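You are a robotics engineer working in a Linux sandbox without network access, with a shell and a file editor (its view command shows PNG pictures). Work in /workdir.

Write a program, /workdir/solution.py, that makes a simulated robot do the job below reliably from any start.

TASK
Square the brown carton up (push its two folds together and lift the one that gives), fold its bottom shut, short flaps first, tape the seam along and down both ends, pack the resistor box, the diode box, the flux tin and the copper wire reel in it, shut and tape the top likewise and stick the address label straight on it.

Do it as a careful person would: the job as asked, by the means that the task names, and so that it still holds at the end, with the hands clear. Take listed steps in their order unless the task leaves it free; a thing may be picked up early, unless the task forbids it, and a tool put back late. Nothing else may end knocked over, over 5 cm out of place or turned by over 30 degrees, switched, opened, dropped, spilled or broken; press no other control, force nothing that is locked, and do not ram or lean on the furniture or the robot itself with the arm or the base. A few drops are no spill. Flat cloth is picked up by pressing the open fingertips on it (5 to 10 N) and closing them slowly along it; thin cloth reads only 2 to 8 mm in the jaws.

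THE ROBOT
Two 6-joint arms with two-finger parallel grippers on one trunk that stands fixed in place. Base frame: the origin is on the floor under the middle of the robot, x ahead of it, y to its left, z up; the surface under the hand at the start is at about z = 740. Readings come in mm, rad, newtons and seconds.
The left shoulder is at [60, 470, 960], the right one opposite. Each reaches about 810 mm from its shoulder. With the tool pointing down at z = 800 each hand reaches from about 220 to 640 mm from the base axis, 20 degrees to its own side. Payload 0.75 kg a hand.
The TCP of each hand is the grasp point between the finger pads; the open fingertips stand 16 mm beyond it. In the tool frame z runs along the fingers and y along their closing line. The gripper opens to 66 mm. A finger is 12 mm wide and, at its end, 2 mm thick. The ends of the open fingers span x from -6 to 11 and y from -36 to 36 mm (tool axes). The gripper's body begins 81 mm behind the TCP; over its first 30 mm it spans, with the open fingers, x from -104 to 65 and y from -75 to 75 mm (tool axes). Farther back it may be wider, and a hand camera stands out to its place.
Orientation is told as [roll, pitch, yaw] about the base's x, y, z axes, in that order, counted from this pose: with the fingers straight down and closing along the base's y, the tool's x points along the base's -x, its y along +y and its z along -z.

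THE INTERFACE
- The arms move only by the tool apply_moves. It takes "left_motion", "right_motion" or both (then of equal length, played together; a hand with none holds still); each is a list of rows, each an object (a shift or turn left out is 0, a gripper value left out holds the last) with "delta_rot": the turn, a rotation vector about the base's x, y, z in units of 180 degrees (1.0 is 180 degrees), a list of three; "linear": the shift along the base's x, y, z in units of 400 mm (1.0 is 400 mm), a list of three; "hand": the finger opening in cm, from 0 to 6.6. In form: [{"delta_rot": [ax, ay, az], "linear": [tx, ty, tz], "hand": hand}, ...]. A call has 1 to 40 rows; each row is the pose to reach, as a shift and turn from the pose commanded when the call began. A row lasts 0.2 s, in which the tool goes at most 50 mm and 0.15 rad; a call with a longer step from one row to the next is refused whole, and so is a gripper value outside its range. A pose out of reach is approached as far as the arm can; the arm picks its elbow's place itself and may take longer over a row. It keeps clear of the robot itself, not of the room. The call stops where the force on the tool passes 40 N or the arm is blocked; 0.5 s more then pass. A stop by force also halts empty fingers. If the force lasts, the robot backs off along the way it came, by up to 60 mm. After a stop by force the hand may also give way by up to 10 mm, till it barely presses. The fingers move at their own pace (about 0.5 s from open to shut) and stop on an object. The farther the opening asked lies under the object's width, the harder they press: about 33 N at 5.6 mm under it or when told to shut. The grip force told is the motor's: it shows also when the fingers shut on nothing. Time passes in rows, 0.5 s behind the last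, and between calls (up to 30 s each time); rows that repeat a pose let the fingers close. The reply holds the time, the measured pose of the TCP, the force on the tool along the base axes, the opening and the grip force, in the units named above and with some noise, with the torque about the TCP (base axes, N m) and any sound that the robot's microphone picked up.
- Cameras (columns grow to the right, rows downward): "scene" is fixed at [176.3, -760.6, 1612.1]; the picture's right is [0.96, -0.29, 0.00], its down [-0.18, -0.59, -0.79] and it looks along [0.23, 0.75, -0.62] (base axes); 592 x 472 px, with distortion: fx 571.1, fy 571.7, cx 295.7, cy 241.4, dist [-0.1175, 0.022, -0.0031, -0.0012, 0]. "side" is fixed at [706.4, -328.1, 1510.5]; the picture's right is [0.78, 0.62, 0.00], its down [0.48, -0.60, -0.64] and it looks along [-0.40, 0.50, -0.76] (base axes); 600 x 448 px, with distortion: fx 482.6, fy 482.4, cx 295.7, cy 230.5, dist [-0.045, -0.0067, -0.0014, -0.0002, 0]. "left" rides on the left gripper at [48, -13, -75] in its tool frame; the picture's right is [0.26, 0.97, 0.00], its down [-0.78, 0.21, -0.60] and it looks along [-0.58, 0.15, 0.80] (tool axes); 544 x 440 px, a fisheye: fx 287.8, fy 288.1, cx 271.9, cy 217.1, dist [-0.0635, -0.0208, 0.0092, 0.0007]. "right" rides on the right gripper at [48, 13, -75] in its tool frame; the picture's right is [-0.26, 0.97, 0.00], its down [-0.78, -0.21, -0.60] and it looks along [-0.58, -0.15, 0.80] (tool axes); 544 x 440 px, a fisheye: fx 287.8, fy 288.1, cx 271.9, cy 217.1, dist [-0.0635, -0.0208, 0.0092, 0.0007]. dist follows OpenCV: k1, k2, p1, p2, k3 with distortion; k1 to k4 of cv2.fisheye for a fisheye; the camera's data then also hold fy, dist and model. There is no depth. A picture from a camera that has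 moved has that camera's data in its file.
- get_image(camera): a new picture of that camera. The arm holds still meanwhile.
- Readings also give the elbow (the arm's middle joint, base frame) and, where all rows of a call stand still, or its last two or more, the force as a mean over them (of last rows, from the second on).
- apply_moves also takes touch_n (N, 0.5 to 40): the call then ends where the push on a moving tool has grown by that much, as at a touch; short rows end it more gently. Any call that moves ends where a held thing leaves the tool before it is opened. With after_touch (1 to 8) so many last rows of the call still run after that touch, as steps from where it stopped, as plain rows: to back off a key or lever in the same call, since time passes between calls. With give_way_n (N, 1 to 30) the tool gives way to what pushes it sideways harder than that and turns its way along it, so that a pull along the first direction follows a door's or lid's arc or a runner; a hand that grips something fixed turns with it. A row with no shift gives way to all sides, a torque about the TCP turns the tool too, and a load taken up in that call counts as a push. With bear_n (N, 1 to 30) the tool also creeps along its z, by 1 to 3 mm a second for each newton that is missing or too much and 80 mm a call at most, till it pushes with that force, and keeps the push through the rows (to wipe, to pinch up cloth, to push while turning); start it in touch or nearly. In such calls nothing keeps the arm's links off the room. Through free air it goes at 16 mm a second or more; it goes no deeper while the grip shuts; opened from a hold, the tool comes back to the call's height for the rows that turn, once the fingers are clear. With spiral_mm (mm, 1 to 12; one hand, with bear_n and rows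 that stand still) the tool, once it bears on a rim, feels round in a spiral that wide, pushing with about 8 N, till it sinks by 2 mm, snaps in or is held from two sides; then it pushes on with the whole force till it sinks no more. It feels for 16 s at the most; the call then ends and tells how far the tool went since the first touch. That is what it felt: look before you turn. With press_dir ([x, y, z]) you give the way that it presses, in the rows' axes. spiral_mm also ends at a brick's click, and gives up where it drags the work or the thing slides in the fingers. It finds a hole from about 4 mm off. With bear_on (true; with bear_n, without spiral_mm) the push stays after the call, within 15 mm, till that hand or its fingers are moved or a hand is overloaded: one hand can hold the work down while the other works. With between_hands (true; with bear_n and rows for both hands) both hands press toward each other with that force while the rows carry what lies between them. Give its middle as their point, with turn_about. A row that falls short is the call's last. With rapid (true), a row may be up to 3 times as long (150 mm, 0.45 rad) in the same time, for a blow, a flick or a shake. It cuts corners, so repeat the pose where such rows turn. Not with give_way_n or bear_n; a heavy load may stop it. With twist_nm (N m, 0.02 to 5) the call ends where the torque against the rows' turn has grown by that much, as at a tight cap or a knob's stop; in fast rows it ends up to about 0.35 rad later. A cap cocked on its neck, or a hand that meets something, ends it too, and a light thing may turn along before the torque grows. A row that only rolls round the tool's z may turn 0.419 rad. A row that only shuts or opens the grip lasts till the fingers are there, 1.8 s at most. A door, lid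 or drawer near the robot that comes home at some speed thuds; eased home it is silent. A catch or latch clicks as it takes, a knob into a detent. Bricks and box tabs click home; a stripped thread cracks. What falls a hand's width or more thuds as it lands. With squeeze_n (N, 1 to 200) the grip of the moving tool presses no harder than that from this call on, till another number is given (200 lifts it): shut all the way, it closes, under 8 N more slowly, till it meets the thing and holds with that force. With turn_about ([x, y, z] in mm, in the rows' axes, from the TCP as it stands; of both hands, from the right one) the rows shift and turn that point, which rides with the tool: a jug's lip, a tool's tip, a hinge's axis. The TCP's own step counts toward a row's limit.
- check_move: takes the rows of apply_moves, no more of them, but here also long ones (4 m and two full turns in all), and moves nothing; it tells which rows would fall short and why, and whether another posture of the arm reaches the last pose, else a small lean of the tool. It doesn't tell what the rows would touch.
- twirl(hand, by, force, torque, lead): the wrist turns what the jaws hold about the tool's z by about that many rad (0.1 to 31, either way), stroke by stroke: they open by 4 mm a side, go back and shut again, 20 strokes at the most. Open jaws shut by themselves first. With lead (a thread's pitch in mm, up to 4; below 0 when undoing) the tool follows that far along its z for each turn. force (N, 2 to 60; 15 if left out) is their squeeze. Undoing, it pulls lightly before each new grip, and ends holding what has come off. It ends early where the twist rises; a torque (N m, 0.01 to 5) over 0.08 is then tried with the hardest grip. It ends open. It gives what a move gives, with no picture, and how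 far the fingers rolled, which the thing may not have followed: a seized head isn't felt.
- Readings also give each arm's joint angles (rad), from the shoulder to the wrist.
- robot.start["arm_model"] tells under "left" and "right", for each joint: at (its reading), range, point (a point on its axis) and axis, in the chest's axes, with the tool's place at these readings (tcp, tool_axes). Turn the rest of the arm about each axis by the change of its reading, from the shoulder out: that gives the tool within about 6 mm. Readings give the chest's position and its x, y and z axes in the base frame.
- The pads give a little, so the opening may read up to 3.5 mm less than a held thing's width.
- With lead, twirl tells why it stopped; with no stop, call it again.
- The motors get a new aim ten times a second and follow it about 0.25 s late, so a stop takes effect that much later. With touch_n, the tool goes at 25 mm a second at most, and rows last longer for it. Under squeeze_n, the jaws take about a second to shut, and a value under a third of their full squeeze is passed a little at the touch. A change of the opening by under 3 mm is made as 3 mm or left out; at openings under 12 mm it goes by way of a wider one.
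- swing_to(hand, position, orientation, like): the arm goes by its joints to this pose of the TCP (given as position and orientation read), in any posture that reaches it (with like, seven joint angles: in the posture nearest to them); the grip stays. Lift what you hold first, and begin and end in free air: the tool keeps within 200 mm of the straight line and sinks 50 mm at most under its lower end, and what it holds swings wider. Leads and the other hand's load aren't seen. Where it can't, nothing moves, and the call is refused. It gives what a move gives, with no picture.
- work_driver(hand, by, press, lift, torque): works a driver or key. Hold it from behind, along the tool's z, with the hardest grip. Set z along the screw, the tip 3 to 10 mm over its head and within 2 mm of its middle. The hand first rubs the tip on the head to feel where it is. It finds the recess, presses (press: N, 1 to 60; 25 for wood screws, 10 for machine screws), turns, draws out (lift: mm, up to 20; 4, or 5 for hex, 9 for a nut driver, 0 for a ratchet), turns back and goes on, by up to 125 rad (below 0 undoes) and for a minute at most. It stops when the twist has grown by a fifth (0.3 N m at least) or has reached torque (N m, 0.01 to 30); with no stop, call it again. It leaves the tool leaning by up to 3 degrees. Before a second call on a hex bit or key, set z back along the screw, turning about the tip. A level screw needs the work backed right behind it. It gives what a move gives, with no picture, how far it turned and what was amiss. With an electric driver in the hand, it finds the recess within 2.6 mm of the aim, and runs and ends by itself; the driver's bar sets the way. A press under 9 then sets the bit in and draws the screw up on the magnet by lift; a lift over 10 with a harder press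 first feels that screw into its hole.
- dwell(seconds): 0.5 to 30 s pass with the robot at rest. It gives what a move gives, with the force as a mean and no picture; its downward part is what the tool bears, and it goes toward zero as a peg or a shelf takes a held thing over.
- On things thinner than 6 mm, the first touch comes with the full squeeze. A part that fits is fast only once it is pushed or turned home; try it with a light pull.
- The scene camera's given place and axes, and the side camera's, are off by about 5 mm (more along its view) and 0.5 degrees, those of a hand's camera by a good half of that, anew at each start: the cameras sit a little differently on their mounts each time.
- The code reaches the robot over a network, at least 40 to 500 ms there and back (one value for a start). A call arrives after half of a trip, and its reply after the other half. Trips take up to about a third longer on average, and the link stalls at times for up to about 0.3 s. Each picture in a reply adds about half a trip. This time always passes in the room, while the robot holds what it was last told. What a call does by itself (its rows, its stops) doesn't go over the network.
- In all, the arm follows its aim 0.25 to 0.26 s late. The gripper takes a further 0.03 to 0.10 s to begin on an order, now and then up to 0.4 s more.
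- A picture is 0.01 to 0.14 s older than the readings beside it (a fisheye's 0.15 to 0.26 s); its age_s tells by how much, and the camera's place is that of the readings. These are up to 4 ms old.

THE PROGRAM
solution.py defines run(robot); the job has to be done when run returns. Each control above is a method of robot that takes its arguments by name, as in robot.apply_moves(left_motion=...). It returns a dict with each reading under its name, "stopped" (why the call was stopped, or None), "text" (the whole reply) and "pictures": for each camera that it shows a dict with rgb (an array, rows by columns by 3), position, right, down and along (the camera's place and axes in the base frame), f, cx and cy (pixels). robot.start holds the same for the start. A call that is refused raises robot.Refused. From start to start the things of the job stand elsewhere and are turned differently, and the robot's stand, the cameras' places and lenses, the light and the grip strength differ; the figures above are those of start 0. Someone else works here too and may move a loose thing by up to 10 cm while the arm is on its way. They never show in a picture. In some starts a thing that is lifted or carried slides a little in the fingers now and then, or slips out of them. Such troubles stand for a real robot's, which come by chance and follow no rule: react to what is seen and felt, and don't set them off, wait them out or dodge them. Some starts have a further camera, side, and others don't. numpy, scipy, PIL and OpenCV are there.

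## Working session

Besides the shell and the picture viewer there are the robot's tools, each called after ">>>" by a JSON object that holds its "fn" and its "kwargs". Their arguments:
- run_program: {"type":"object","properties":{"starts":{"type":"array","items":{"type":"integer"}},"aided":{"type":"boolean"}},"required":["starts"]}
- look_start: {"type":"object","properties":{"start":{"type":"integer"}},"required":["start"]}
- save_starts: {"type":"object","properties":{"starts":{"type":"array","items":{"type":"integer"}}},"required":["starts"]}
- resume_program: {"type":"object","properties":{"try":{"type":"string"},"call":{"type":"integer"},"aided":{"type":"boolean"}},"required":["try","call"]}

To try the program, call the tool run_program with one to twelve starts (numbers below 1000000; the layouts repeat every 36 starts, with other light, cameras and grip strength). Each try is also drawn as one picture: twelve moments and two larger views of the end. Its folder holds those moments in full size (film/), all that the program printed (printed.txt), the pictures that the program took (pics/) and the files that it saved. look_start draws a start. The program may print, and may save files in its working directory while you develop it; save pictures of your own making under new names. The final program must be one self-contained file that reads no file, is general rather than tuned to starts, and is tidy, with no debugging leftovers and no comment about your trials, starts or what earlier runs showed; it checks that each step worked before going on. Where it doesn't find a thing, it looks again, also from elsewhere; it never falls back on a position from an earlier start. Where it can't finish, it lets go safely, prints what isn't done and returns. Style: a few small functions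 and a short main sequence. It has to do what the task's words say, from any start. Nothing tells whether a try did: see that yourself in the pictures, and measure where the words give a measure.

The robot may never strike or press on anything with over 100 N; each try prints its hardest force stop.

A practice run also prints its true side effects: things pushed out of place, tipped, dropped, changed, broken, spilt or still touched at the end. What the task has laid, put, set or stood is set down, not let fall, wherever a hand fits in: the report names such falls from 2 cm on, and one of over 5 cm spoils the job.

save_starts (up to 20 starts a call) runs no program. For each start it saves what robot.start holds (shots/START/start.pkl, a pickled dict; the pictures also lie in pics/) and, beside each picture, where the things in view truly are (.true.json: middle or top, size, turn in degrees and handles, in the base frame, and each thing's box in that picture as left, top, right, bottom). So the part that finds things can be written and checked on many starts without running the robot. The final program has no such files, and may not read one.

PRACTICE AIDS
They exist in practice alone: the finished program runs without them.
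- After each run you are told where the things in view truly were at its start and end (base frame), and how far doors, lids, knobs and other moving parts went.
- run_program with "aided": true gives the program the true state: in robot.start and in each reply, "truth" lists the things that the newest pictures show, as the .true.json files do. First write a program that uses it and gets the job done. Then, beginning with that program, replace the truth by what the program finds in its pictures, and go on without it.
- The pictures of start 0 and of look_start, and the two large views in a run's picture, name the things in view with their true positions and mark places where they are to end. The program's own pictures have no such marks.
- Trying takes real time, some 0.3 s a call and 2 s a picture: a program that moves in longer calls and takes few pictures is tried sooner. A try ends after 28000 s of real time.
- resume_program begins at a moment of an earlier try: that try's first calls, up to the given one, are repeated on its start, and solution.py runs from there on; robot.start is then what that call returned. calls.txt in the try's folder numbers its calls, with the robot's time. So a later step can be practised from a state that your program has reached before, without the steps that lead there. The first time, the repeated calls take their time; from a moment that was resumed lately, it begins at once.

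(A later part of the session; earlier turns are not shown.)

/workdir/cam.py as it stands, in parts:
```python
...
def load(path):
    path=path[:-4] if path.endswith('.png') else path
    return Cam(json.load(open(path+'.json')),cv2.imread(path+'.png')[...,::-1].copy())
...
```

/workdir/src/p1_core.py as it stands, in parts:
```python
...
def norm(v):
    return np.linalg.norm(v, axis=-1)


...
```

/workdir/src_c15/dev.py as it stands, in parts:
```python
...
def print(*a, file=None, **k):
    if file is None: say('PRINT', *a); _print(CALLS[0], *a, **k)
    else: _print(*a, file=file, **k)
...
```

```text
start 48: the program ran to its end; ended at 1738 s after 801 calls; force stops 0; side effects: none; picture: runs/108_start48/film.png
truly, at the start (base frame, mm): resistor box middle [322.0, 54.0, 755.0], turned -87.0 degrees; brown carton inside top [395.0, 395.0, 818.0], turned -90.0 degrees; diode box middle [410.0, 62.0, 754.0], turned -94.0 degrees; flux tin middle [455.0, -38.0, 753.0], turned -156.0 degrees; copper wire reel middle [320.0, -46.0, 756.0], turned -90.0 degrees; address label middle [545.0, 25.0, 815.0], turned -90.0 degrees; brown carton left bottom flap middle [355.0, 430.0, 748.0], turned to 0.0 degrees (shut 90.0, open 0.0); brown carton front bottom flap middle [351.0, 395.0, 742.0], turned to 0.0 degrees (shut 90.0, open 0.0); brown carton left wall middle [440.0, 430.0, 748.0], turned to 2.0 degrees (shut 90.0, open 0.0); brown carton back bottom flap middle [351.0, 245.0, 751.0], turned to 0.0 degrees (shut 90.0, open 0.0); brown carton back wall middle [440.0, 245.0, 751.0], turned to 178.0 degrees (shut 90.0, open 0.0); brown carton right bottom flap middle [355.0, 210.0, 744.0], turned to -0.0 degrees (shut 90.0, open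 0.0); brown carton left top flap middle [525.0, 430.0, 748.0], turned to 0.0 degrees (shut 90.0, open 0.0); brown carton front top flap middle [529.0, 395.0, 742.0], turned to 0.0 degrees (shut 90.0, open 0.0); wiring chart middle [688.0, -340.0, 894.0], turned -90.0 degrees; red tape gun middle [443.0, 600.0, 769.0], turned 0.0 degrees
truly, at the end (base frame, mm): brown carton middle [429.0, 119.0, 792.0], turned -147.0 degrees; address label middle [403.0, 156.0, 845.0], turned -57.0 degrees; green banana plug middle [298.0, -174.0, 746.0], turned 90.0 degrees; red banana plug middle [360.0, -176.0, 746.0], turned 90.0 degrees; brown carton back top flap middle [361.0, 212.0, 843.0], turned to 90.1 degrees (shut 90.0, open 0.0); black banana plug middle [329.0, -141.0, 746.0], turned 90.0 degrees; yellow banana plug middle [422.0, -172.0, 746.0], turned 90.0 degrees; brown carton left top flap middle [447.0, 220.0, 835.0], turned to 96.4 degrees (shut 90.0, open 0.0); blue banana plug middle [391.0, -138.0, 746.0], turned 90.0 degrees; brown carton back wall middle [340.0, 244.0, 792.0], turned to 92.6 degrees (shut 90.0, open 0.0); brown carton front top flap middle [408.0, 151.0, 843.0], turned to 90.5 degrees (shut 90.0, open 0.0); brown carton left wall middle [478.0, 242.0, 792.0], turned to 87.4 degrees (shut 90.0, open 0.0); brown carton right top flap middle [322.0, 142.0, 835.0], turned to 96.9 degrees (shut 90.0, open 0.0); red tape gun middle [443.0, 600.0, 769.0], turned -2.0 degrees; wiring chart middle [688.0, -340.0, 894.0], turned -90.0 degrees; brown carton right wall middle [291.0, 121.0, 792.0], turned to 87.4 degrees (shut 90.0, open 0.0)
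truly, parts that move: brown carton left bottom flap turns from 90 (shut) to 0 (open) degrees: 0 at the start, 0 to 165.3 on the way, 89.7 at the end; brown carton front bottom flap turns from 90 (shut) to 0 (open) degrees: 0 at the start, -1.5 to 90.5 on the way, 90 at the end; brown carton left wall turns from 90 (shut) to 0 (open) degrees: 2 at the start, 2 to 135 on the way, 87.4 at the end; brown carton back bottom flap turns from 90 (shut) to 0 (open) degrees: 0 at the start, -5.9 to 90.5 on the way, 90 at the end; brown carton back wall turns from 90 (shut) to 0 (open) degrees: 178 at the start, 45 to 178 on the way, 92.6 at the end; brown carton right bottom flap turns from 90 (shut) to 0 (open) degrees: -0 at the start, -0 to 162.4 on the way, 89.7 at the end; brown carton left top flap turns from 90 (shut) to 0 (open) degrees: 0 at the start, -3.8 to 164.7 on the way, 96.4 at the end; brown carton front top flap turns from 90 (shut) to 0 (open) degrees: 0 at the start, -94.2 to 90.5 on the way, 90.5 at the end
360 rips [2, 5, 1, 3, 5, 2, 3]
388 bare []
742 rips [3, 1, 2, 6, 1, 3, 1]
769 bare []
801 DONE t1737

start 49: the program ran to its end; ended at 1718 s after 809 calls; force stops 0; side effects: none; picture: runs/108_start49/film.png
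truly, at the start (base frame, mm): resistor box middle [296.0, 14.0, 755.0], turned 74.0 degrees; brown carton inside top [395.0, 345.0, 818.0], turned -90.0 degrees; diode box middle [450.0, 29.0, 754.0], turned 63.0 degrees; flux tin middle [406.0, -80.0, 753.0], turned -90.0 degrees; copper wire reel middle [320.0, -96.0, 756.0], turned -90.0 degrees; address label middle [545.0, -25.0, 815.0], turned -90.0 degrees; brown carton left bottom flap middle [355.0, 380.0, 748.0], turned to 0.0 degrees (shut 90.0, open 0.0); brown carton left wall middle [440.0, 380.0, 748.0], turned to 2.0 degrees (shut 90.0, open 0.0); brown carton front bottom flap middle [351.0, 345.0, 742.0], turned to 0.0 degrees (shut 90.0, open 0.0); red tape gun middle [444.0, 550.0, 769.0], turned 0.0 degrees; brown carton left top flap middle [525.0, 380.0, 748.0], turned to 0.0 degrees (shut 90.0, open 0.0); brown carton front top flap middle [529.0, 345.0, 742.0], turned to 0.0 degrees (shut 90.0, open 0.0); brown carton back bottom flap middle [351.0, 195.0, 751.0], turned to 0.0 degrees (shut 90.0, open 0.0); brown carton back wall middle [440.0, 195.0, 751.0], turned to 178.0 degrees (shut 90.0, open 0.0); brown carton back top flap middle [529.0, 195.0, 751.0], turned to 0.0 degrees (shut 90.0, open 0.0); brown carton right bottom flap middle [355.0, 160.0, 744.0], turned to -0.0 degrees (shut 90.0, open 0.0)
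truly, at the end (base frame, mm): brown carton middle [431.0, 128.0, 792.0], turned -145.0 degrees; address label middle [404.0, 165.0, 845.0], turned -54.0 degrees; green banana plug middle [298.0, -225.0, 746.0], turned 90.0 degrees; red banana plug middle [360.0, -227.0, 746.0], turned 90.0 degrees; black banana plug middle [329.0, -192.0, 746.0], turned 90.0 degrees; brown carton back top flap middle [360.0, 219.0, 843.0], turned to 90.1 degrees (shut 90.0, open 0.0); blue banana plug middle [391.0, -189.0, 746.0], turned 90.0 degrees; yellow banana plug middle [422.0, -223.0, 746.0], turned 90.0 degrees; brown carton back wall middle [338.0, 250.0, 792.0], turned to 92.6 degrees (shut 90.0, open 0.0); brown carton left top flap middle [446.0, 230.0, 836.0], turned to 95.2 degrees (shut 90.0, open 0.0); red tape gun middle [440.0, 551.0, 769.0], turned 0.0 degrees; brown carton front top flap middle [409.0, 159.0, 843.0], turned to 90.5 degrees (shut 90.0, open 0.0); brown carton left wall middle [476.0, 253.0, 792.0], turned to 87.4 degrees (shut 90.0, open 0.0); brown carton right top flap middle [323.0, 148.0, 834.0], turned to 97.5 degrees (shut 90.0, open 0.0); brown carton right wall middle [292.0, 125.0, 792.0], turned to 87.4 degrees (shut 90.0, open 0.0); wiring chart middle [687.0, -390.0, 894.0], turned -90.0 degrees
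truly, parts that move: brown carton left bottom flap turns from 90 (shut) to 0 (open) degrees: 0 at the start, 0 to 163.6 on the way, 89.7 at the end; brown carton left wall turns from 90 (shut) to 0 (open) degrees: 2 at the start, 2 to 135 on the way, 87.4 at the end; brown carton front bottom flap turns from 90 (shut) to 0 (open) degrees: 0 at the start, -1.5 to 90.5 on the way, 90 at the end; brown carton left top flap turns from 90 (shut) to 0 (open) degrees: 0 at the start, -6.1 to 159.8 on the way, 95.2 at the end; brown carton front top flap turns from 90 (shut) to 0 (open) degrees: 0 at the start, -93.8 to 90.5 on the way, 90.5 at the end; brown carton back bottom flap turns from 90 (shut) to 0 (open) degrees: 0 at the start, -7.4 to 90.5 on the way, 90 at the end; brown carton back wall turns from 90 (shut) to 0 (open) degrees: 178 at the start, 45 to 178 on the way, 92.6 at the end; brown carton back top flap turns from 90 (shut) to 0 (open) degrees: 0 at the start, -96.7 to 90.5 on the way, 90.1 at the end
353 rips [4, 1, 2, 5, 2, 3]
382 bare []
748 rips [3, 1, 1, 1, 5, 2, 3]
777 bare []
809 DONE t1717

start 52: the program ran to its end; ended at 1639 s after 800 calls; force stops 0; side effects: none; picture: runs/108_start52/film.png
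truly, at the start (base frame, mm): resistor box middle [337.0, 94.0, 755.0], turned -112.0 degrees; brown carton inside top [427.0, 410.0, 818.0], turned -100.0 degrees; diode box middle [450.0, 80.0, 754.0], turned 122.0 degrees; flux tin middle [446.0, -62.0, 753.0], turned 159.0 degrees; copper wire reel middle [327.0, -61.0, 756.0], turned -68.0 degrees; address label middle [561.0, -16.0, 815.0], turned -116.0 degrees; brown carton left bottom flap middle [393.0, 451.0, 748.0], turned to 0.0 degrees (shut 90.0, open 0.0); brown carton front bottom flap middle [383.0, 417.0, 742.0], turned to 0.0 degrees (shut 90.0, open 0.0); brown carton left wall middle [477.0, 436.0, 748.0], turned to 2.0 degrees (shut 90.0, open 0.0); red tape gun middle [445.0, 603.0, 769.0], turned -1.0 degrees; brown carton back bottom flap middle [357.0, 270.0, 751.0], turned to 0.0 degrees (shut 90.0, open 0.0); brown carton left top flap middle [561.0, 422.0, 748.0], turned to 0.0 degrees (shut 90.0, open 0.0); brown carton back wall middle [445.0, 254.0, 751.0], turned to 178.0 degrees (shut 90.0, open 0.0); brown carton front top flap middle [558.0, 386.0, 742.0], turned to 0.0 degrees (shut 90.0, open 0.0); brown carton right bottom flap middle [355.0, 235.0, 744.0], turned to -0.0 degrees (shut 90.0, open 0.0); brown carton right wall middle [438.0, 219.0, 744.0], turned to 2.0 degrees (shut 90.0, open 0.0)
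truly, at the end (base frame, mm): brown carton middle [420.0, 127.0, 792.0], turned -146.0 degrees; address label middle [395.0, 161.0, 845.0], turned -55.0 degrees; green banana plug middle [298.0, -175.0, 746.0], turned 90.0 degrees; red banana plug middle [360.0, -177.0, 746.0], turned 90.0 degrees; brown carton back top flap middle [350.0, 218.0, 843.0], turned to 90.2 degrees (shut 90.0, open 0.0); black banana plug middle [329.0, -142.0, 746.0], turned 90.0 degrees; yellow banana plug middle [422.0, -173.0, 746.0], turned 90.0 degrees; brown carton left top flap middle [436.0, 229.0, 833.0], turned to 99.0 degrees (shut 90.0, open 0.0); blue banana plug middle [391.0, -139.0, 746.0], turned 90.0 degrees; brown carton back wall middle [328.0, 250.0, 792.0], turned to 92.5 degrees (shut 90.0, open 0.0); brown carton front top flap middle [399.0, 158.0, 843.0], turned to 90.6 degrees (shut 90.0, open 0.0); brown carton left wall middle [466.0, 252.0, 792.0], turned to 87.5 degrees (shut 90.0, open 0.0); brown carton right top flap middle [312.0, 148.0, 834.0], turned to 98.2 degrees (shut 90.0, open 0.0); red tape gun middle [448.0, 599.0, 769.0], turned 0.0 degrees; brown carton right wall middle [282.0, 125.0, 792.0], turned to 87.5 degrees (shut 90.0, open 0.0); wiring chart middle [687.0, -340.0, 894.0], turned -90.0 degrees
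truly, parts that move: brown carton left bottom flap turns from 90 (shut) to 0 (open) degrees: 0 at the start, 0 to 163.3 on the way, 89.7 at the end; brown carton front bottom flap turns from 90 (shut) to 0 (open) degrees: 0 at the start, -1.5 to 90.5 on the way, 90 at the end; brown carton left wall turns from 90 (shut) to 0 (open) degrees: 2 at the start, 2 to 135 on the way, 87.5 at the end; brown carton back bottom flap turns from 90 (shut) to 0 (open) degrees: 0 at the start, -6.7 to 90.5 on the way, 90 at the end; brown carton left top flap turns from 90 (shut) to 0 (open) degrees: 0 at the start, -8.9 to 164.4 on the way, 99 at the end; brown carton back wall turns from 90 (shut) to 0 (open) degrees: 178 at the start, 45 to 178 on the way, 92.5 at the end; brown carton front top flap turns from 90 (shut) to 0 (open) degrees: 0 at the start, -99.4 to 90.6 on the way, 90.6 at the end; brown carton right bottom flap turns from 90 (shut) to 0 (open) degrees: -0 at the start, -0 to 164.6 on the way, 89.7 at the end
357 rips [2, 4, 1, 1, 5, 1, 1]
387 bare []
740 rips [3, 1, 2, 4, 2, 3, 1]
769 bare []
800 DONE t1638

start 53: the program ran to its end; ended at 1843 s after 819 calls; force stops 0; side effects: none; picture: runs/108_start53/film.png
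truly, at the start (base frame, mm): resistor box middle [407.0, 38.0, 755.0], turned -97.0 degrees; brown carton inside top [458.0, 343.0, 818.0], turned -87.0 degrees; diode box middle [493.0, 31.0, 754.0], turned 30.0 degrees; flux tin middle [467.0, -61.0, 753.0], turned -115.0 degrees; copper wire reel middle [352.0, -98.0, 756.0], turned -175.0 degrees; address label middle [610.0, -43.0, 815.0], turned -72.0 degrees; brown carton left bottom flap middle [417.0, 376.0, 748.0], turned to 0.0 degrees (shut 90.0, open 0.0); brown carton front bottom flap middle [414.0, 341.0, 742.0], turned to 0.0 degrees (shut 90.0, open 0.0); brown carton left wall middle [501.0, 380.0, 748.0], turned to 2.0 degrees (shut 90.0, open 0.0); red tape gun middle [485.0, 555.0, 769.0], turned 0.0 degrees; brown carton left top flap middle [586.0, 383.0, 748.0], turned to 0.0 degrees (shut 90.0, open 0.0); brown carton back bottom flap middle [421.0, 191.0, 751.0], turned to 0.0 degrees (shut 90.0, open 0.0); brown carton front top flap middle [592.0, 349.0, 742.0], turned to 0.0 degrees (shut 90.0, open 0.0); brown carton back wall middle [510.0, 195.0, 751.0], turned to 178.0 degrees (shut 90.0, open 0.0); brown carton right wall middle [511.0, 159.0, 744.0], turned to 2.0 degrees (shut 90.0, open 0.0); brown carton back top flap middle [598.0, 199.0, 751.0], turned to 0.0 degrees (shut 90.0, open 0.0)
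truly, at the end (base frame, mm): brown carton middle [422.0, 128.0, 792.0], turned -146.0 degrees; address label middle [394.0, 163.0, 845.0], turned -56.0 degrees; green banana plug middle [348.0, -225.0, 746.0], turned 90.0 degrees; black banana plug middle [379.0, -192.0, 746.0], turned 90.0 degrees; red banana plug middle [410.0, -227.0, 746.0], turned 90.0 degrees; brown carton back top flap middle [351.0, 219.0, 843.0], turned to 90.2 degrees (shut 90.0, open 0.0); brown carton left top flap middle [438.0, 230.0, 834.0], turned to 98.0 degrees (shut 90.0, open 0.0); blue banana plug middle [441.0, -189.0, 746.0], turned 90.0 degrees; brown carton back wall middle [330.0, 251.0, 792.0], turned to 92.6 degrees (shut 90.0, open 0.0); yellow banana plug middle [472.0, -223.0, 746.0], turned 90.0 degrees; brown carton front top flap middle [400.0, 159.0, 843.0], turned to 90.6 degrees (shut 90.0, open 0.0); brown carton left wall middle [468.0, 252.0, 792.0], turned to 87.4 degrees (shut 90.0, open 0.0); brown carton right top flap middle [314.0, 149.0, 834.0], turned to 98.1 degrees (shut 90.0, open 0.0); red tape gun middle [486.0, 551.0, 769.0], turned 0.0 degrees; brown carton right wall middle [283.0, 127.0, 792.0], turned to 87.4 degrees (shut 90.0, open 0.0)
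truly, parts that move: brown carton left bottom flap turns from 90 (shut) to 0 (open) degrees: 0 at the start, 0 to 165.3 on the way, 89.7 at the end; brown carton front bottom flap turns from 90 (shut) to 0 (open) degrees: 0 at the start, -1.5 to 90.5 on the way, 90 at the end; brown carton left wall turns from 90 (shut) to 0 (open) degrees: 2 at the start, 2 to 135 on the way, 87.4 at the end; brown carton left top flap turns from 90 (shut) to 0 (open) degrees: 0 at the start, -7.1 to 163.5 on the way, 98 at the end; brown carton back bottom flap turns from 90 (shut) to 0 (open) degrees: 0 at the start, -7.7 to 90.6 on the way, 90 at the end; brown carton front top flap turns from 90 (shut) to 0 (open) degrees: 0 at the start, -92 to 90.6 on the way, 90.6 at the end; brown carton back wall turns from 90 (shut) to 0 (open) degrees: 178 at the start, 45 to 178 on the way, 92.6 at the end; brown carton right wall turns from 90 (shut) to 0 (open) degrees: 2 at the start, 2 to 135 on the way, 87.4 at the end
345 rips [4, 1, 1, 5, 1, 3]
373 bare []
566 pack the goods: stopped in row 5 (left hand): the held thing left the tool; the commanded pose is now the measured one
759 rips [4, 1, 1, 2, 5, 2, 4, 1]
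788 bare []
819 DONE t1843

start 57: the program ran to its end; ended at 1753 s after 806 calls; force stops 0; side effects: none; picture: runs/108_start57/film.png
truly, at the start (base frame, mm): resistor box middle [304.0, 41.0, 755.0], turned -77.0 degrees; brown carton inside top [455.0, 350.0, 818.0], turned -116.0 degrees; diode box middle [466.0, -55.0, 754.0], turned 100.0 degrees; flux tin middle [580.0, 101.0, 753.0], turned 154.0 degrees; copper wire reel middle [313.0, -118.0, 756.0], turned 109.0 degrees; address label middle [560.0, -25.0, 815.0], turned -110.0 degrees; brown carton left bottom flap middle [433.0, 399.0, 748.0], turned to 0.0 degrees (shut 90.0, open 0.0); brown carton front bottom flap middle [415.0, 369.0, 742.0], turned to 0.0 degrees (shut 90.0, open 0.0); red tape gun middle [459.0, 541.0, 769.0], turned 0.0 degrees; brown carton left wall middle [510.0, 362.0, 748.0], turned to 2.0 degrees (shut 90.0, open 0.0); brown carton back bottom flap middle [350.0, 234.0, 751.0], turned to 0.0 degrees (shut 90.0, open 0.0); brown carton left top flap middle [587.0, 326.0, 748.0], turned to 0.0 degrees (shut 90.0, open 0.0); wiring chart middle [687.0, -390.0, 894.0], turned -90.0 degrees; brown carton back wall middle [430.0, 195.0, 751.0], turned to 178.0 degrees (shut 90.0, open 0.0); brown carton right bottom flap middle [338.0, 200.0, 744.0], turned to -0.0 degrees (shut 90.0, open 0.0); brown carton front top flap middle [575.0, 292.0, 742.0], turned to 0.0 degrees (shut 90.0, open 0.0)
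truly, at the end (base frame, mm): brown carton middle [422.0, 123.0, 792.0], turned -146.0 degrees; address label middle [395.0, 159.0, 845.0], turned -56.0 degrees; green banana plug middle [298.0, -225.0, 746.0], turned 90.0 degrees; red banana plug middle [360.0, -227.0, 746.0], turned 90.0 degrees; black banana plug middle [329.0, -192.0, 746.0], turned 90.0 degrees; blue banana plug middle [391.0, -193.0, 746.0], turned 90.0 degrees; brown carton back top flap middle [352.0, 215.0, 843.0], turned to 90.2 degrees (shut 90.0, open 0.0); yellow banana plug middle [422.0, -223.0, 746.0], turned 90.0 degrees; brown carton left top flap middle [438.0, 225.0, 834.0], turned to 97.2 degrees (shut 90.0, open 0.0); brown carton back wall middle [331.0, 247.0, 792.0], turned to 92.6 degrees (shut 90.0, open 0.0); red tape gun middle [458.0, 538.0, 769.0], turned 0.0 degrees; brown carton left wall middle [469.0, 248.0, 792.0], turned to 87.4 degrees (shut 90.0, open 0.0); brown carton front top flap middle [401.0, 155.0, 843.0], turned to 90.5 degrees (shut 90.0, open 0.0); brown carton right top flap middle [314.0, 145.0, 834.0], turned to 98.0 degrees (shut 90.0, open 0.0); brown carton right wall middle [284.0, 122.0, 792.0], turned to 87.4 degrees (shut 90.0, open 0.0); wiring chart middle [687.0, -390.0, 894.0], turned -90.0 degrees
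truly, parts that move: brown carton left bottom flap turns from 90 (shut) to 0 (open) degrees: 0 at the start, 0 to 164.2 on the way, 89.7 at the end; brown carton front bottom flap turns from 90 (shut) to 0 (open) degrees: 0 at the start, -0.7 to 90.5 on the way, 90 at the end; brown carton left wall turns from 90 (shut) to 0 (open) degrees: 2 at the start, 2 to 135 on the way, 87.4 at the end; brown carton back bottom flap turns from 90 (shut) to 0 (open) degrees: 0 at the start, -7.5 to 90.6 on the way, 90 at the end; brown carton left top flap turns from 90 (shut) to 0 (open) degrees: 0 at the start, -6.5 to 164.3 on the way, 97.2 at the end; brown carton back wall turns from 90 (shut) to 0 (open) degrees: 178 at the start, 45 to 178 on the way, 92.6 at the end; brown carton right bottom flap turns from 90 (shut) to 0 (open) degrees: -0 at the start, -0 to 164.1 on the way, 89.7 at the end; brown carton front top flap turns from 90 (shut) to 0 (open) degrees: 0 at the start, -97.9 to 90.5 on the way, 90.5 at the end
389 rips [3, 1, 1, 5, 2, 2]
418 bare []
749 rips [3, 1, 2, 4, 2, 3]
777 bare []
806 DONE t1753

start 62: the program ran to its end; ended at 1951 s after 811 calls; force stops 0; side effects: none; picture: runs/108_start62/film.png
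truly, at the start (base frame, mm): resistor box middle [296.0, 47.0, 755.0], turned -65.0 degrees; brown carton inside top [386.0, 373.0, 818.0], turned -86.0 degrees; diode box middle [401.0, 43.0, 754.0], turned 1.0 degrees; flux tin middle [446.0, -40.0, 753.0], turned 83.0 degrees; copper wire reel middle [353.0, -50.0, 756.0], turned 106.0 degrees; address label middle [530.0, -24.0, 815.0], turned -88.0 degrees; brown carton front bottom flap middle [342.0, 370.0, 742.0], turned to 0.0 degrees (shut 90.0, open 0.0); brown carton left bottom flap middle [343.0, 405.0, 748.0], turned to 0.0 degrees (shut 90.0, open 0.0); brown carton back bottom flap middle [352.0, 220.0, 751.0], turned to 0.0 degrees (shut 90.0, open 0.0); brown carton left wall middle [428.0, 411.0, 748.0], turned to 2.0 degrees (shut 90.0, open 0.0); brown carton back wall middle [441.0, 226.0, 751.0], turned to 178.0 degrees (shut 90.0, open 0.0); brown carton right bottom flap middle [358.0, 185.0, 744.0], turned to -0.0 degrees (shut 90.0, open 0.0); brown carton right wall middle [443.0, 191.0, 744.0], turned to 2.0 degrees (shut 90.0, open 0.0); brown carton left top flap middle [513.0, 416.0, 748.0], turned to 0.0 degrees (shut 90.0, open 0.0); brown carton front top flap middle [519.0, 382.0, 742.0], turned to 0.0 degrees (shut 90.0, open 0.0); brown carton back top flap middle [529.0, 232.0, 751.0], turned to 0.0 degrees (shut 90.0, open 0.0)
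truly, at the end (base frame, mm): brown carton middle [424.0, 120.0, 792.0], turned -147.0 degrees; address label middle [398.0, 151.0, 845.0], turned -58.0 degrees; green banana plug middle [298.0, -174.0, 746.0], turned 90.0 degrees; brown carton back top flap middle [356.0, 214.0, 843.0], turned to 90.2 degrees (shut 90.0, open 0.0); red banana plug middle [360.0, -176.0, 746.0], turned 90.0 degrees; black banana plug middle [329.0, -141.0, 746.0], turned 90.0 degrees; brown carton left top flap middle [443.0, 221.0, 835.0], turned to 96.6 degrees (shut 90.0, open 0.0); brown carton back wall middle [336.0, 246.0, 792.0], turned to 92.6 degrees (shut 90.0, open 0.0); yellow banana plug middle [422.0, -172.0, 746.0], turned 90.0 degrees; blue banana plug middle [391.0, -138.0, 746.0], turned 90.0 degrees; brown carton front top flap middle [403.0, 152.0, 843.0], turned to 90.5 degrees (shut 90.0, open 0.0); brown carton left wall middle [474.0, 243.0, 792.0], turned to 87.4 degrees (shut 90.0, open 0.0); brown carton right top flap middle [316.0, 144.0, 833.0], turned to 99.2 degrees (shut 90.0, open 0.0); red tape gun middle [465.0, 579.0, 769.0], turned 0.0 degrees; brown carton right wall middle [286.0, 123.0, 792.0], turned to 87.4 degrees (shut 90.0, open 0.0); wiring chart middle [688.0, -340.0, 894.0], turned -90.0 degrees
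truly, parts that move: brown carton front bottom flap turns from 90 (shut) to 0 (open) degrees: 0 at the start, -1.5 to 90.5 on the way, 90 at the end; brown carton left bottom flap turns from 90 (shut) to 0 (open) degrees: 0 at the start, 0 to 164.8 on the way, 89.7 at the end; brown carton back bottom flap turns from 90 (shut) to 0 (open) degrees: 0 at the start, -7.6 to 90.6 on the way, 90 at the end; brown carton left wall turns from 90 (shut) to 0 (open) degrees: 2 at the start, 2 to 135 on the way, 87.4 at the end; brown carton back wall turns from 90 (shut) to 0 (open) degrees: 178 at the start, 45 to 178 on the way, 92.6 at the end; brown carton right bottom flap turns from 90 (shut) to 0 (open) degrees: -0 at the start, -0 to 165.3 on the way, 89.7 at the end; brown carton right wall turns from 90 (shut) to 0 (open) degrees: 2 at the start, 2 to 135 on the way, 87.4 at the end; brown carton left top flap turns from 90 (shut) to 0 (open) degrees: 0 at the start, -8.7 to 163.2 on the way, 96.6 at the end
351 rips [2, 5, 1, 2, 5, 2, 2]
381 bare []
748 rips [3, 1, 1, 5, 2, 3, 1]
777 bare []
811 DONE t1950
```

```bash
cd /workdir && rm -rf src_c16 && cp -r src src_c16 && grep -H "PRINT\|left the tool" runs/108_start*/dev.txt | grep -v "crease\|rips\|bare\|DONE" | cut -c1-200
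```

```text
runs/108_start53/dev.txt:564    . pack_all/pack_goods/pack/pick t1273 l 400,-47,869 e1,1,-3 F1,-2,0 w0 stopped in row 5 (left hand): the held thing left the tool; the commanded pose is now the measure
runs/108_start53/dev.txt:566 PRINT pack the goods: stopped in row 5 (left hand): the held thing left the tool; the commanded pose is now the measured one
```

View /workdir/runs/108_start53/film.png

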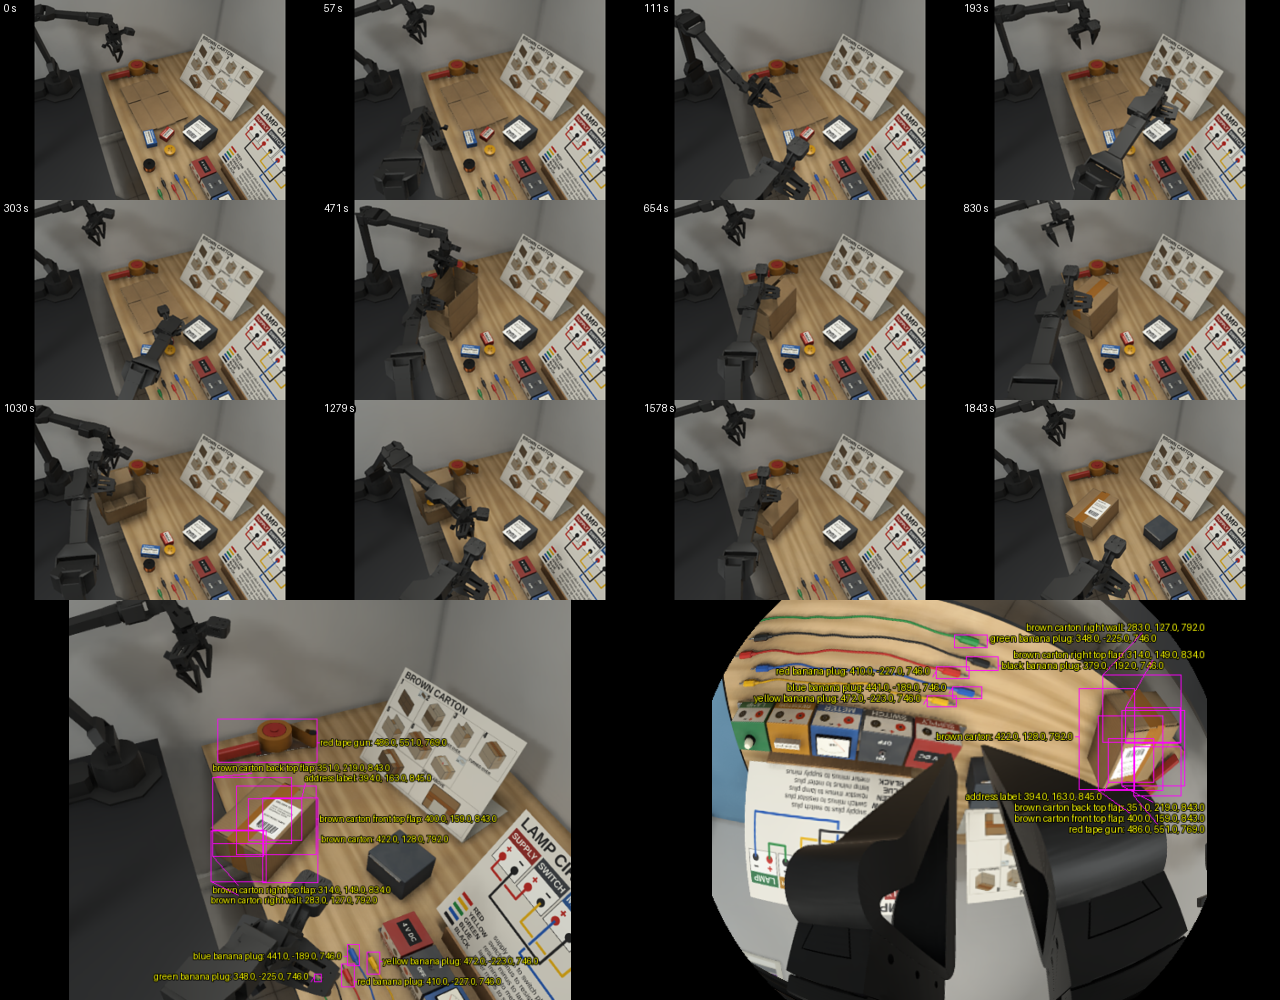

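```bash
cd /workdir && ls runs/108_start53/film | head -20; ls runs/108_start53/pics | wc -l; ls runs/108_start53/pics | tail -4; python3 - <<'EOF'
import cv2,glob,numpy as np
f=sorted(glob.glob('/workdir/runs/108_start53/pics/*left.png'))
a=cv2.imread(f[-1]); b=cv2.imread('/workdir/start0/pics/000_scene.png')[60:290,340:592]
b=cv2.resize(b,None,fx=3,fy=3,interpolation=cv2.INTER_CUBIC); a=cv2.resize(a,(853,690),interpolation=cv2.INTER_CUBIC)
cv2.imwrite('/workdir/v/a.png',np.hstack([a,b]))
EOF
```

```text
00_0s.png
01_57s.png
02_111s.png
03_193s.png
04_303s.png
05_471s.png
06_654s.png
07_830s.png
08_1030s.png
09_1279s.png
10_1578s.png
11_1843s.png
276
854_right.json
854_right.png
881_left.json
881_left.png
```

View /workdir/v/a.png

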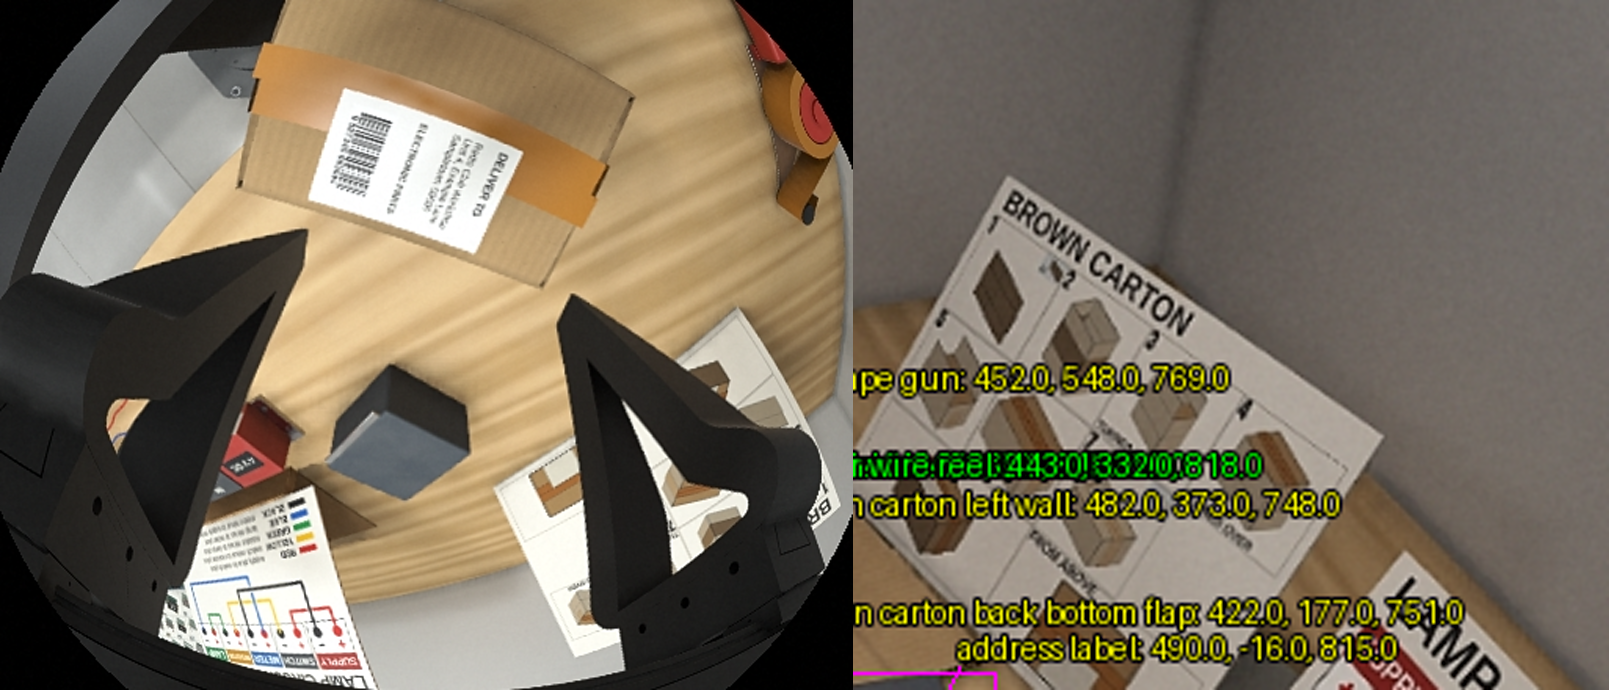

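```bash
cd /workdir && python3 - <<'EOF'
import cv2,glob,numpy as np,json
best=[]
for f in glob.glob('/workdir/runs/108_start*/pics/*.json'):
    j=json.load(open(f))
    if 'position' not in j or 'along' not in j: continue
    d=np.array([700,330,790])-np.array(j['position']); n=np.linalg.norm(d); c=d@np.array(j['along'])/n; up=d@np.array(j['down'])/n
    if c>0.85 and up<0.05: best.append((n,f))
best.sort(); print(best[:3])
ims=[cv2.imread(f[:-5]+'.png') for _,f in best[:2]]
cv2.imwrite('/workdir/v/a.png',cv2.resize(np.hstack(ims),None,fx=1.6,fy=1.6,interpolation=cv2.INTER_CUBIC))
EOF
ls *.png v/*.png | head -40; ls *.md *.txt 2>/dev/null
```

```text
[(np.float64(473.70204770509486), '/workdir/runs/108_start31/pics/097_left.json'), (np.float64(474.50716538320046), '/workdir/runs/108_start48/pics/099_left.json'), (np.float64(474.84979730436856), '/workdir/runs/108_start32/pics/097_left.json')]
v/a.png
v/b.png
v/c.png
v/lay.png
NOTES.mdls: cannot access '*.png': No such file or directory
```

View /workdir/v/a.png

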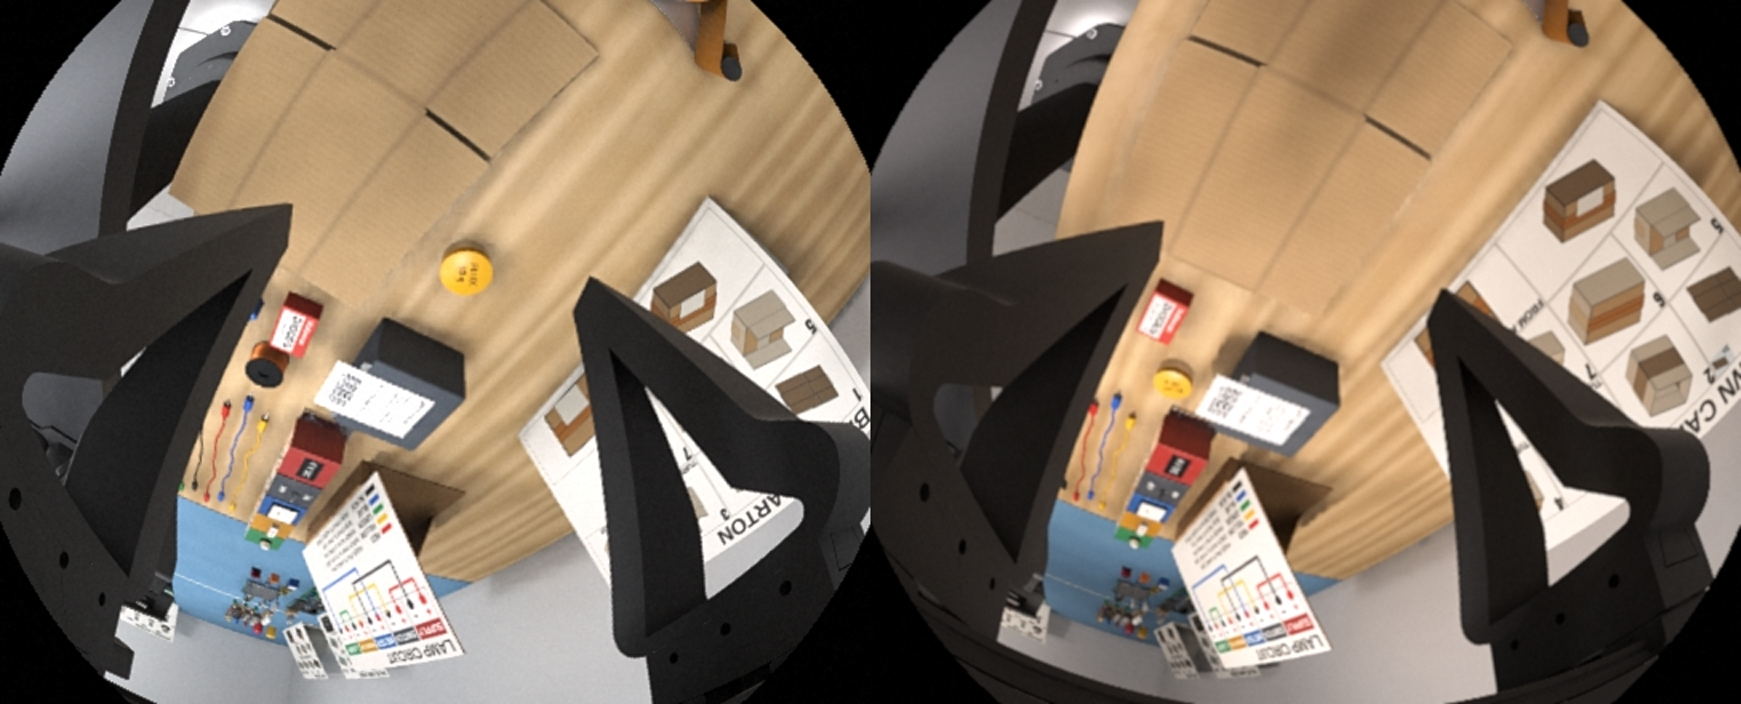

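```bash
cd /workdir && cat src/p2_camera.py src/p3_find.py
```

```text
# ---------------------------------------------------------------- the hand cameras

class View:
    """A picture of a hand's camera, with the place that it was truly taken from."""

    def __init__(self, hand, q, picture):
        self.hand, self.q, self.rgb = hand, q, picture['rgb']
        self.focal, self.centre = vec(picture['f'], picture['fy']), vec(picture['cx'], picture['cy'])
        self.lens = vec(*picture['dist'])
        axes = Rotation.from_matrix(np.transpose([picture[k] for k in ('right', 'down', 'along')]))
        p, R = forward(hand, q)
        self.on_tool = R.T @ (picture['position'] - p), R.T @ axes.as_matrix()

    def correct(self, offsets, mount):
        p, R = self.tool = forward(self.hand, self.q + offsets)
        self.p = p + R @ (self.on_tool[0] + mount[:3])
        self.R = R @ cv2.Rodrigues(mount[3:])[0] @ self.on_tool[1]
        return self

    def pixels(self, points):
        c = (points - self.p) @ self.R
        out = np.hypot(c[..., 0], c[..., 1]) + 1e-9
        angle = np.minimum(np.arctan2(out, c[..., 2]), 1.4)
        bent = angle * np.polyval([*self.lens[::-1], 1], angle * angle)
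        return c[..., :2] * (bent / out)[..., None] * self.focal + self.centre

    def rays(self, pixels):
        """Unit directions in the camera's axes."""
        flat = cv2.fisheye.undistortPoints(((pixels - self.centre) / self.focal)[None], np.eye(3), self.lens)[0]
        rays = np.c_[flat, np.ones(len(flat))]
        return rays / norm(rays)[:, None]


def photograph(arm):
    arm.rig.wait(0.5)
    arm.rig.call('get_image', camera=arm.hand)
    return View(arm.hand, arm.joints(), arm.rig.last['pictures'][arm.hand]).correct(arm.offsets, arm.mount)


def features(view):
    grey = cv2.cvtColor(view.rgb, cv2.COLOR_RGB2GRAY)
    keys, looks = cv2.SIFT_create(contrastThreshold=0.012).detectAndCompute(grey, None)
    uv, size = np.array([k.pt for k in keys]) - 0.25, np.array([k.size for k in keys])
    u, v = uv.round().astype(int).T
    good = (cv2.blur(grey, (5, 5))[v, u] > 0.3 * np.percentile(grey, 80)) & (size < 14)
    good &= norm(uv - view.centre) < 262
    return uv[good], np.sqrt(looks / looks.sum(1, keepdims=True))[good], size[good]


def matches(views):
    """For each spot seen in two views: the views' numbers, its two rays and its weight."""
    found, rows = [features(view) for view in views], []
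    for (i, (uv_i, looks_i, size_i)), (j, (uv_j, looks_j, size_j)) in itertools.combinations(enumerate(found), 2):
        unlike = 1 - looks_i @ looks_j.T
        best, (first, second) = unlike.argmin(1), np.sort(unlike, 1)[:, :2].T
        good = (unlike.argmin(0)[best] == np.arange(len(best))) & (first < 0.6 * second)
        a = np.flatnonzero(good & (norm(uv_i - uv_j[best]) > 4))
        if len(a):
            weight = 1 / (1 + len(a) / 60) / (1 + (size_i[a] ** 2 + size_j[best[a]] ** 2) / 64)
            rows.append((np.full(len(a), i), np.full(len(a), j), views[i].rays(uv_i[a]),
                         views[j].rays(uv_j[best[a]]), weight))
    return [np.concatenate(column) for column in zip(*rows)]


# How far off an arm's joints and its camera's place and axes are expected to be.
ERROR_SCALE = np.r_[np.radians([1.2, 1.2, 1.2, 3, 2, 4]), [2.5] * 3, [0.004] * 3]


def fit_errors(views):
    """The errors of both arms that make the rays to each spot meet, and the share that do."""
    i, j, ray_i, ray_j, weight = matches(views)

    def misses(x):
        errors = dict(zip(HANDS, x.reshape(2, 12) * ERROR_SCALE))
        for view in views:
            view.correct(*np.split(errors[view.hand], 2))
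        p, R = np.array([view.p for view in views]), np.array([view.R for view in views])
        a, b, base = np.einsum('nij,nj->ni', R[i], ray_i), np.einsum('nij,nj->ni', R[j], ray_j), p[j] - p[i]
        across, level = np.cross(base, a), (a * b).sum(1)
        depth = (base * (a - level[:, None] * b)).sum(1) / (1 - level ** 2 + 1e-9)
        return (across * b).sum(1) / np.hypot(norm(across), norm(np.cross(base, b))), depth

    x = np.zeros(24)
    for scale in np.r_[np.geomspace(0.06, 0.002, 10), [0.002] * 3]:
        miss, depth = misses(x)
        J = np.transpose([misses(x + 1e-3 * step)[0] - miss for step in np.eye(24)]) / 1e-3
        w = weight * (depth > 60) * (depth < 1200) * (scale / (scale ** 2 + miss ** 2)) ** 2
        x -= np.linalg.solve(J.T @ (J * w[:, None]) + np.eye(24), J.T @ (w * miss) + x)
    return x.reshape(2, 12) * ERROR_SCALE, (abs(misses(x)[0]) < 0.003).mean()


# Tool poses (x, y, z, heading, tilt, spin) that show the table in many postures of each arm.
CALIBRATION = {
    RIGHT: [(300, -60, 1020, 20, 5, 0), (440, -60, 900, 0, -10, -15), (260, 100, 910, 0, 30, -70),
            (380, -30, 970, 40, 50, -90), (460, -120, 1030, 105, 65, 105), (250, 150, 920, 85, 50, 65),
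            (320, -160, 980, 65, 70, 105), (280, 40, 920, 0, 70, 110), (280, -180, 910, 25, 50, 20)],
    LEFT: [(330, 420, 1050, 0, 0, 0), (330, 220, 1050, -20, 5, 0), (520, 430, 990, -130, 35, -105),
           (460, 40, 910, -80, 25, 55), (250, 50, 910, 10, 50, -95), (390, 160, 910, -25, 55, -100),
           (320, 40, 1040, 35, 55, 100), (410, 250, 920, -45, 55, 100), (330, 440, 1010, -50, 55, 100),
           (260, 110, 940, -75, 40, -35), (280, 460, 1130, -15, 45, 110)]}


# ---------------------------------------------------------------- the shapes of the things

GOODS = {'resistor box': (84, 50, 30), 'diode box': (66, 44, 28), 'flux tin': (51, 51, 26),
         'copper wire reel': (52, 52, 32)}
# For each flap: the outward normal of its wall, and how far out and up its hinge is.
HINGES = {'near': (-X, 110, 47), 'far': (X, 110, 47), 'right': (-Y, 75, 51), 'left': (Y, 75, 51)}
# How the standing carton is turned in each of its other ways to lie.
LIES = {'standing': np.eye(3), 'on end': turn(Y, -90), 'lying': turn(Y, -90) @ turn(Z, -90)}


def carton_at(p, yaw, **shape):
    """The flaps' angles are those at its upper end; closed tells of the other end."""
    return Place(p, yaw, **{'lie': 'standing', 'shear': 90, 'closed': False, **dict.fromkeys(HINGES, 0), **shape})


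FLAT_SHAPE = carton_at((0, 0, 0), 0, lie='lying', shear=2).shape


def beside(box, hand):
    """The frame of a square carton that shares the long wall on this side with a sheared one."""
    shear = box.shape['shear']
    return box.shifted(SIDE[hand] * 75 * cos(shear), SIDE[hand] * 75 * (sin(shear) - 1))


def carton_plates(shape):
    """The walls and flaps as blocks (middle, axes, half sizes) in the carton's frame."""
    across, lie, plates = vec(cos(shape['shear']), sin(shape['shear']), 0), LIES[shape['lie']], []
    for flap, (outward, reach, height) in HINGES.items():
        if outward[0]:
            middle, along, half = outward * reach, across * outward[0], 75
        else:
            middle, along, half = across * reach * outward[1], -X * outward[1], 110
        normal = np.cross(along, Z)
        middle = middle + 2 * normal
        plates.append((middle, np.c_[along, Z, normal], vec(half, height, 2)))
        for end, angle in ((1, shape[flap]), (-1, 90 * shape['closed'])):
            R = turn(along, -end * angle) @ np.c_[along, Z, normal]
            plates.append((middle + end * (height * Z + 38 * R[:, 1]), R, vec(half - 1, 38, 2)))
    return [(lie @ p, lie @ R, half) for p, R, half in plates]


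CORNERS = np.array(list(itertools.product((-1, 1), repeat=3)))
EDGES = np.array([pair for pair in itertools.combinations(CORNERS, 2) if norm(pair[0] - pair[1]) == 2])


def edges_of(blocks):
    """The two ends of each edge of the blocks."""
    return np.vstack([p + EDGES * half @ R.T for p, R, half in blocks])


def block_of(thing):
    if 'size' in thing.shape:
        return thing.p, thing.R, vec(*thing.shape['size']) / 2
    corners = edges_of(carton_plates(thing.shape)).reshape(-1, 3)
    return thing.point(*(corners.max(0) + corners.min(0)) / 2), thing.R, np.ptp(corners, axis=0) / 2


def outline(good, margin):
    """Points round a good's footprint."""
    length, width, _ = good.shape['size']
    angles = np.arange(0, 360, 15)
    ring = np.c_[cos(angles), sin(angles), 0 * angles]
    if length > width:
        ring /= abs(ring).max(1, keepdims=True)
    return good.p + ring * (length / 2 + margin, width / 2 + margin, 0) @ good.R.T


def gun_axes(angle):
    """The gun's axes in the tool frame when it has swung by an angle in the jaws."""
    return turn(Y, angle) @ DOWN


def hanging(angle, slid=(0, 0, 0)):
    """The grip on the gun: the angle that it has swung by, and its roller in the tool frame."""
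    return angle, gun_axes(angle) @ (vec(234, -34, 0) + slid)
```

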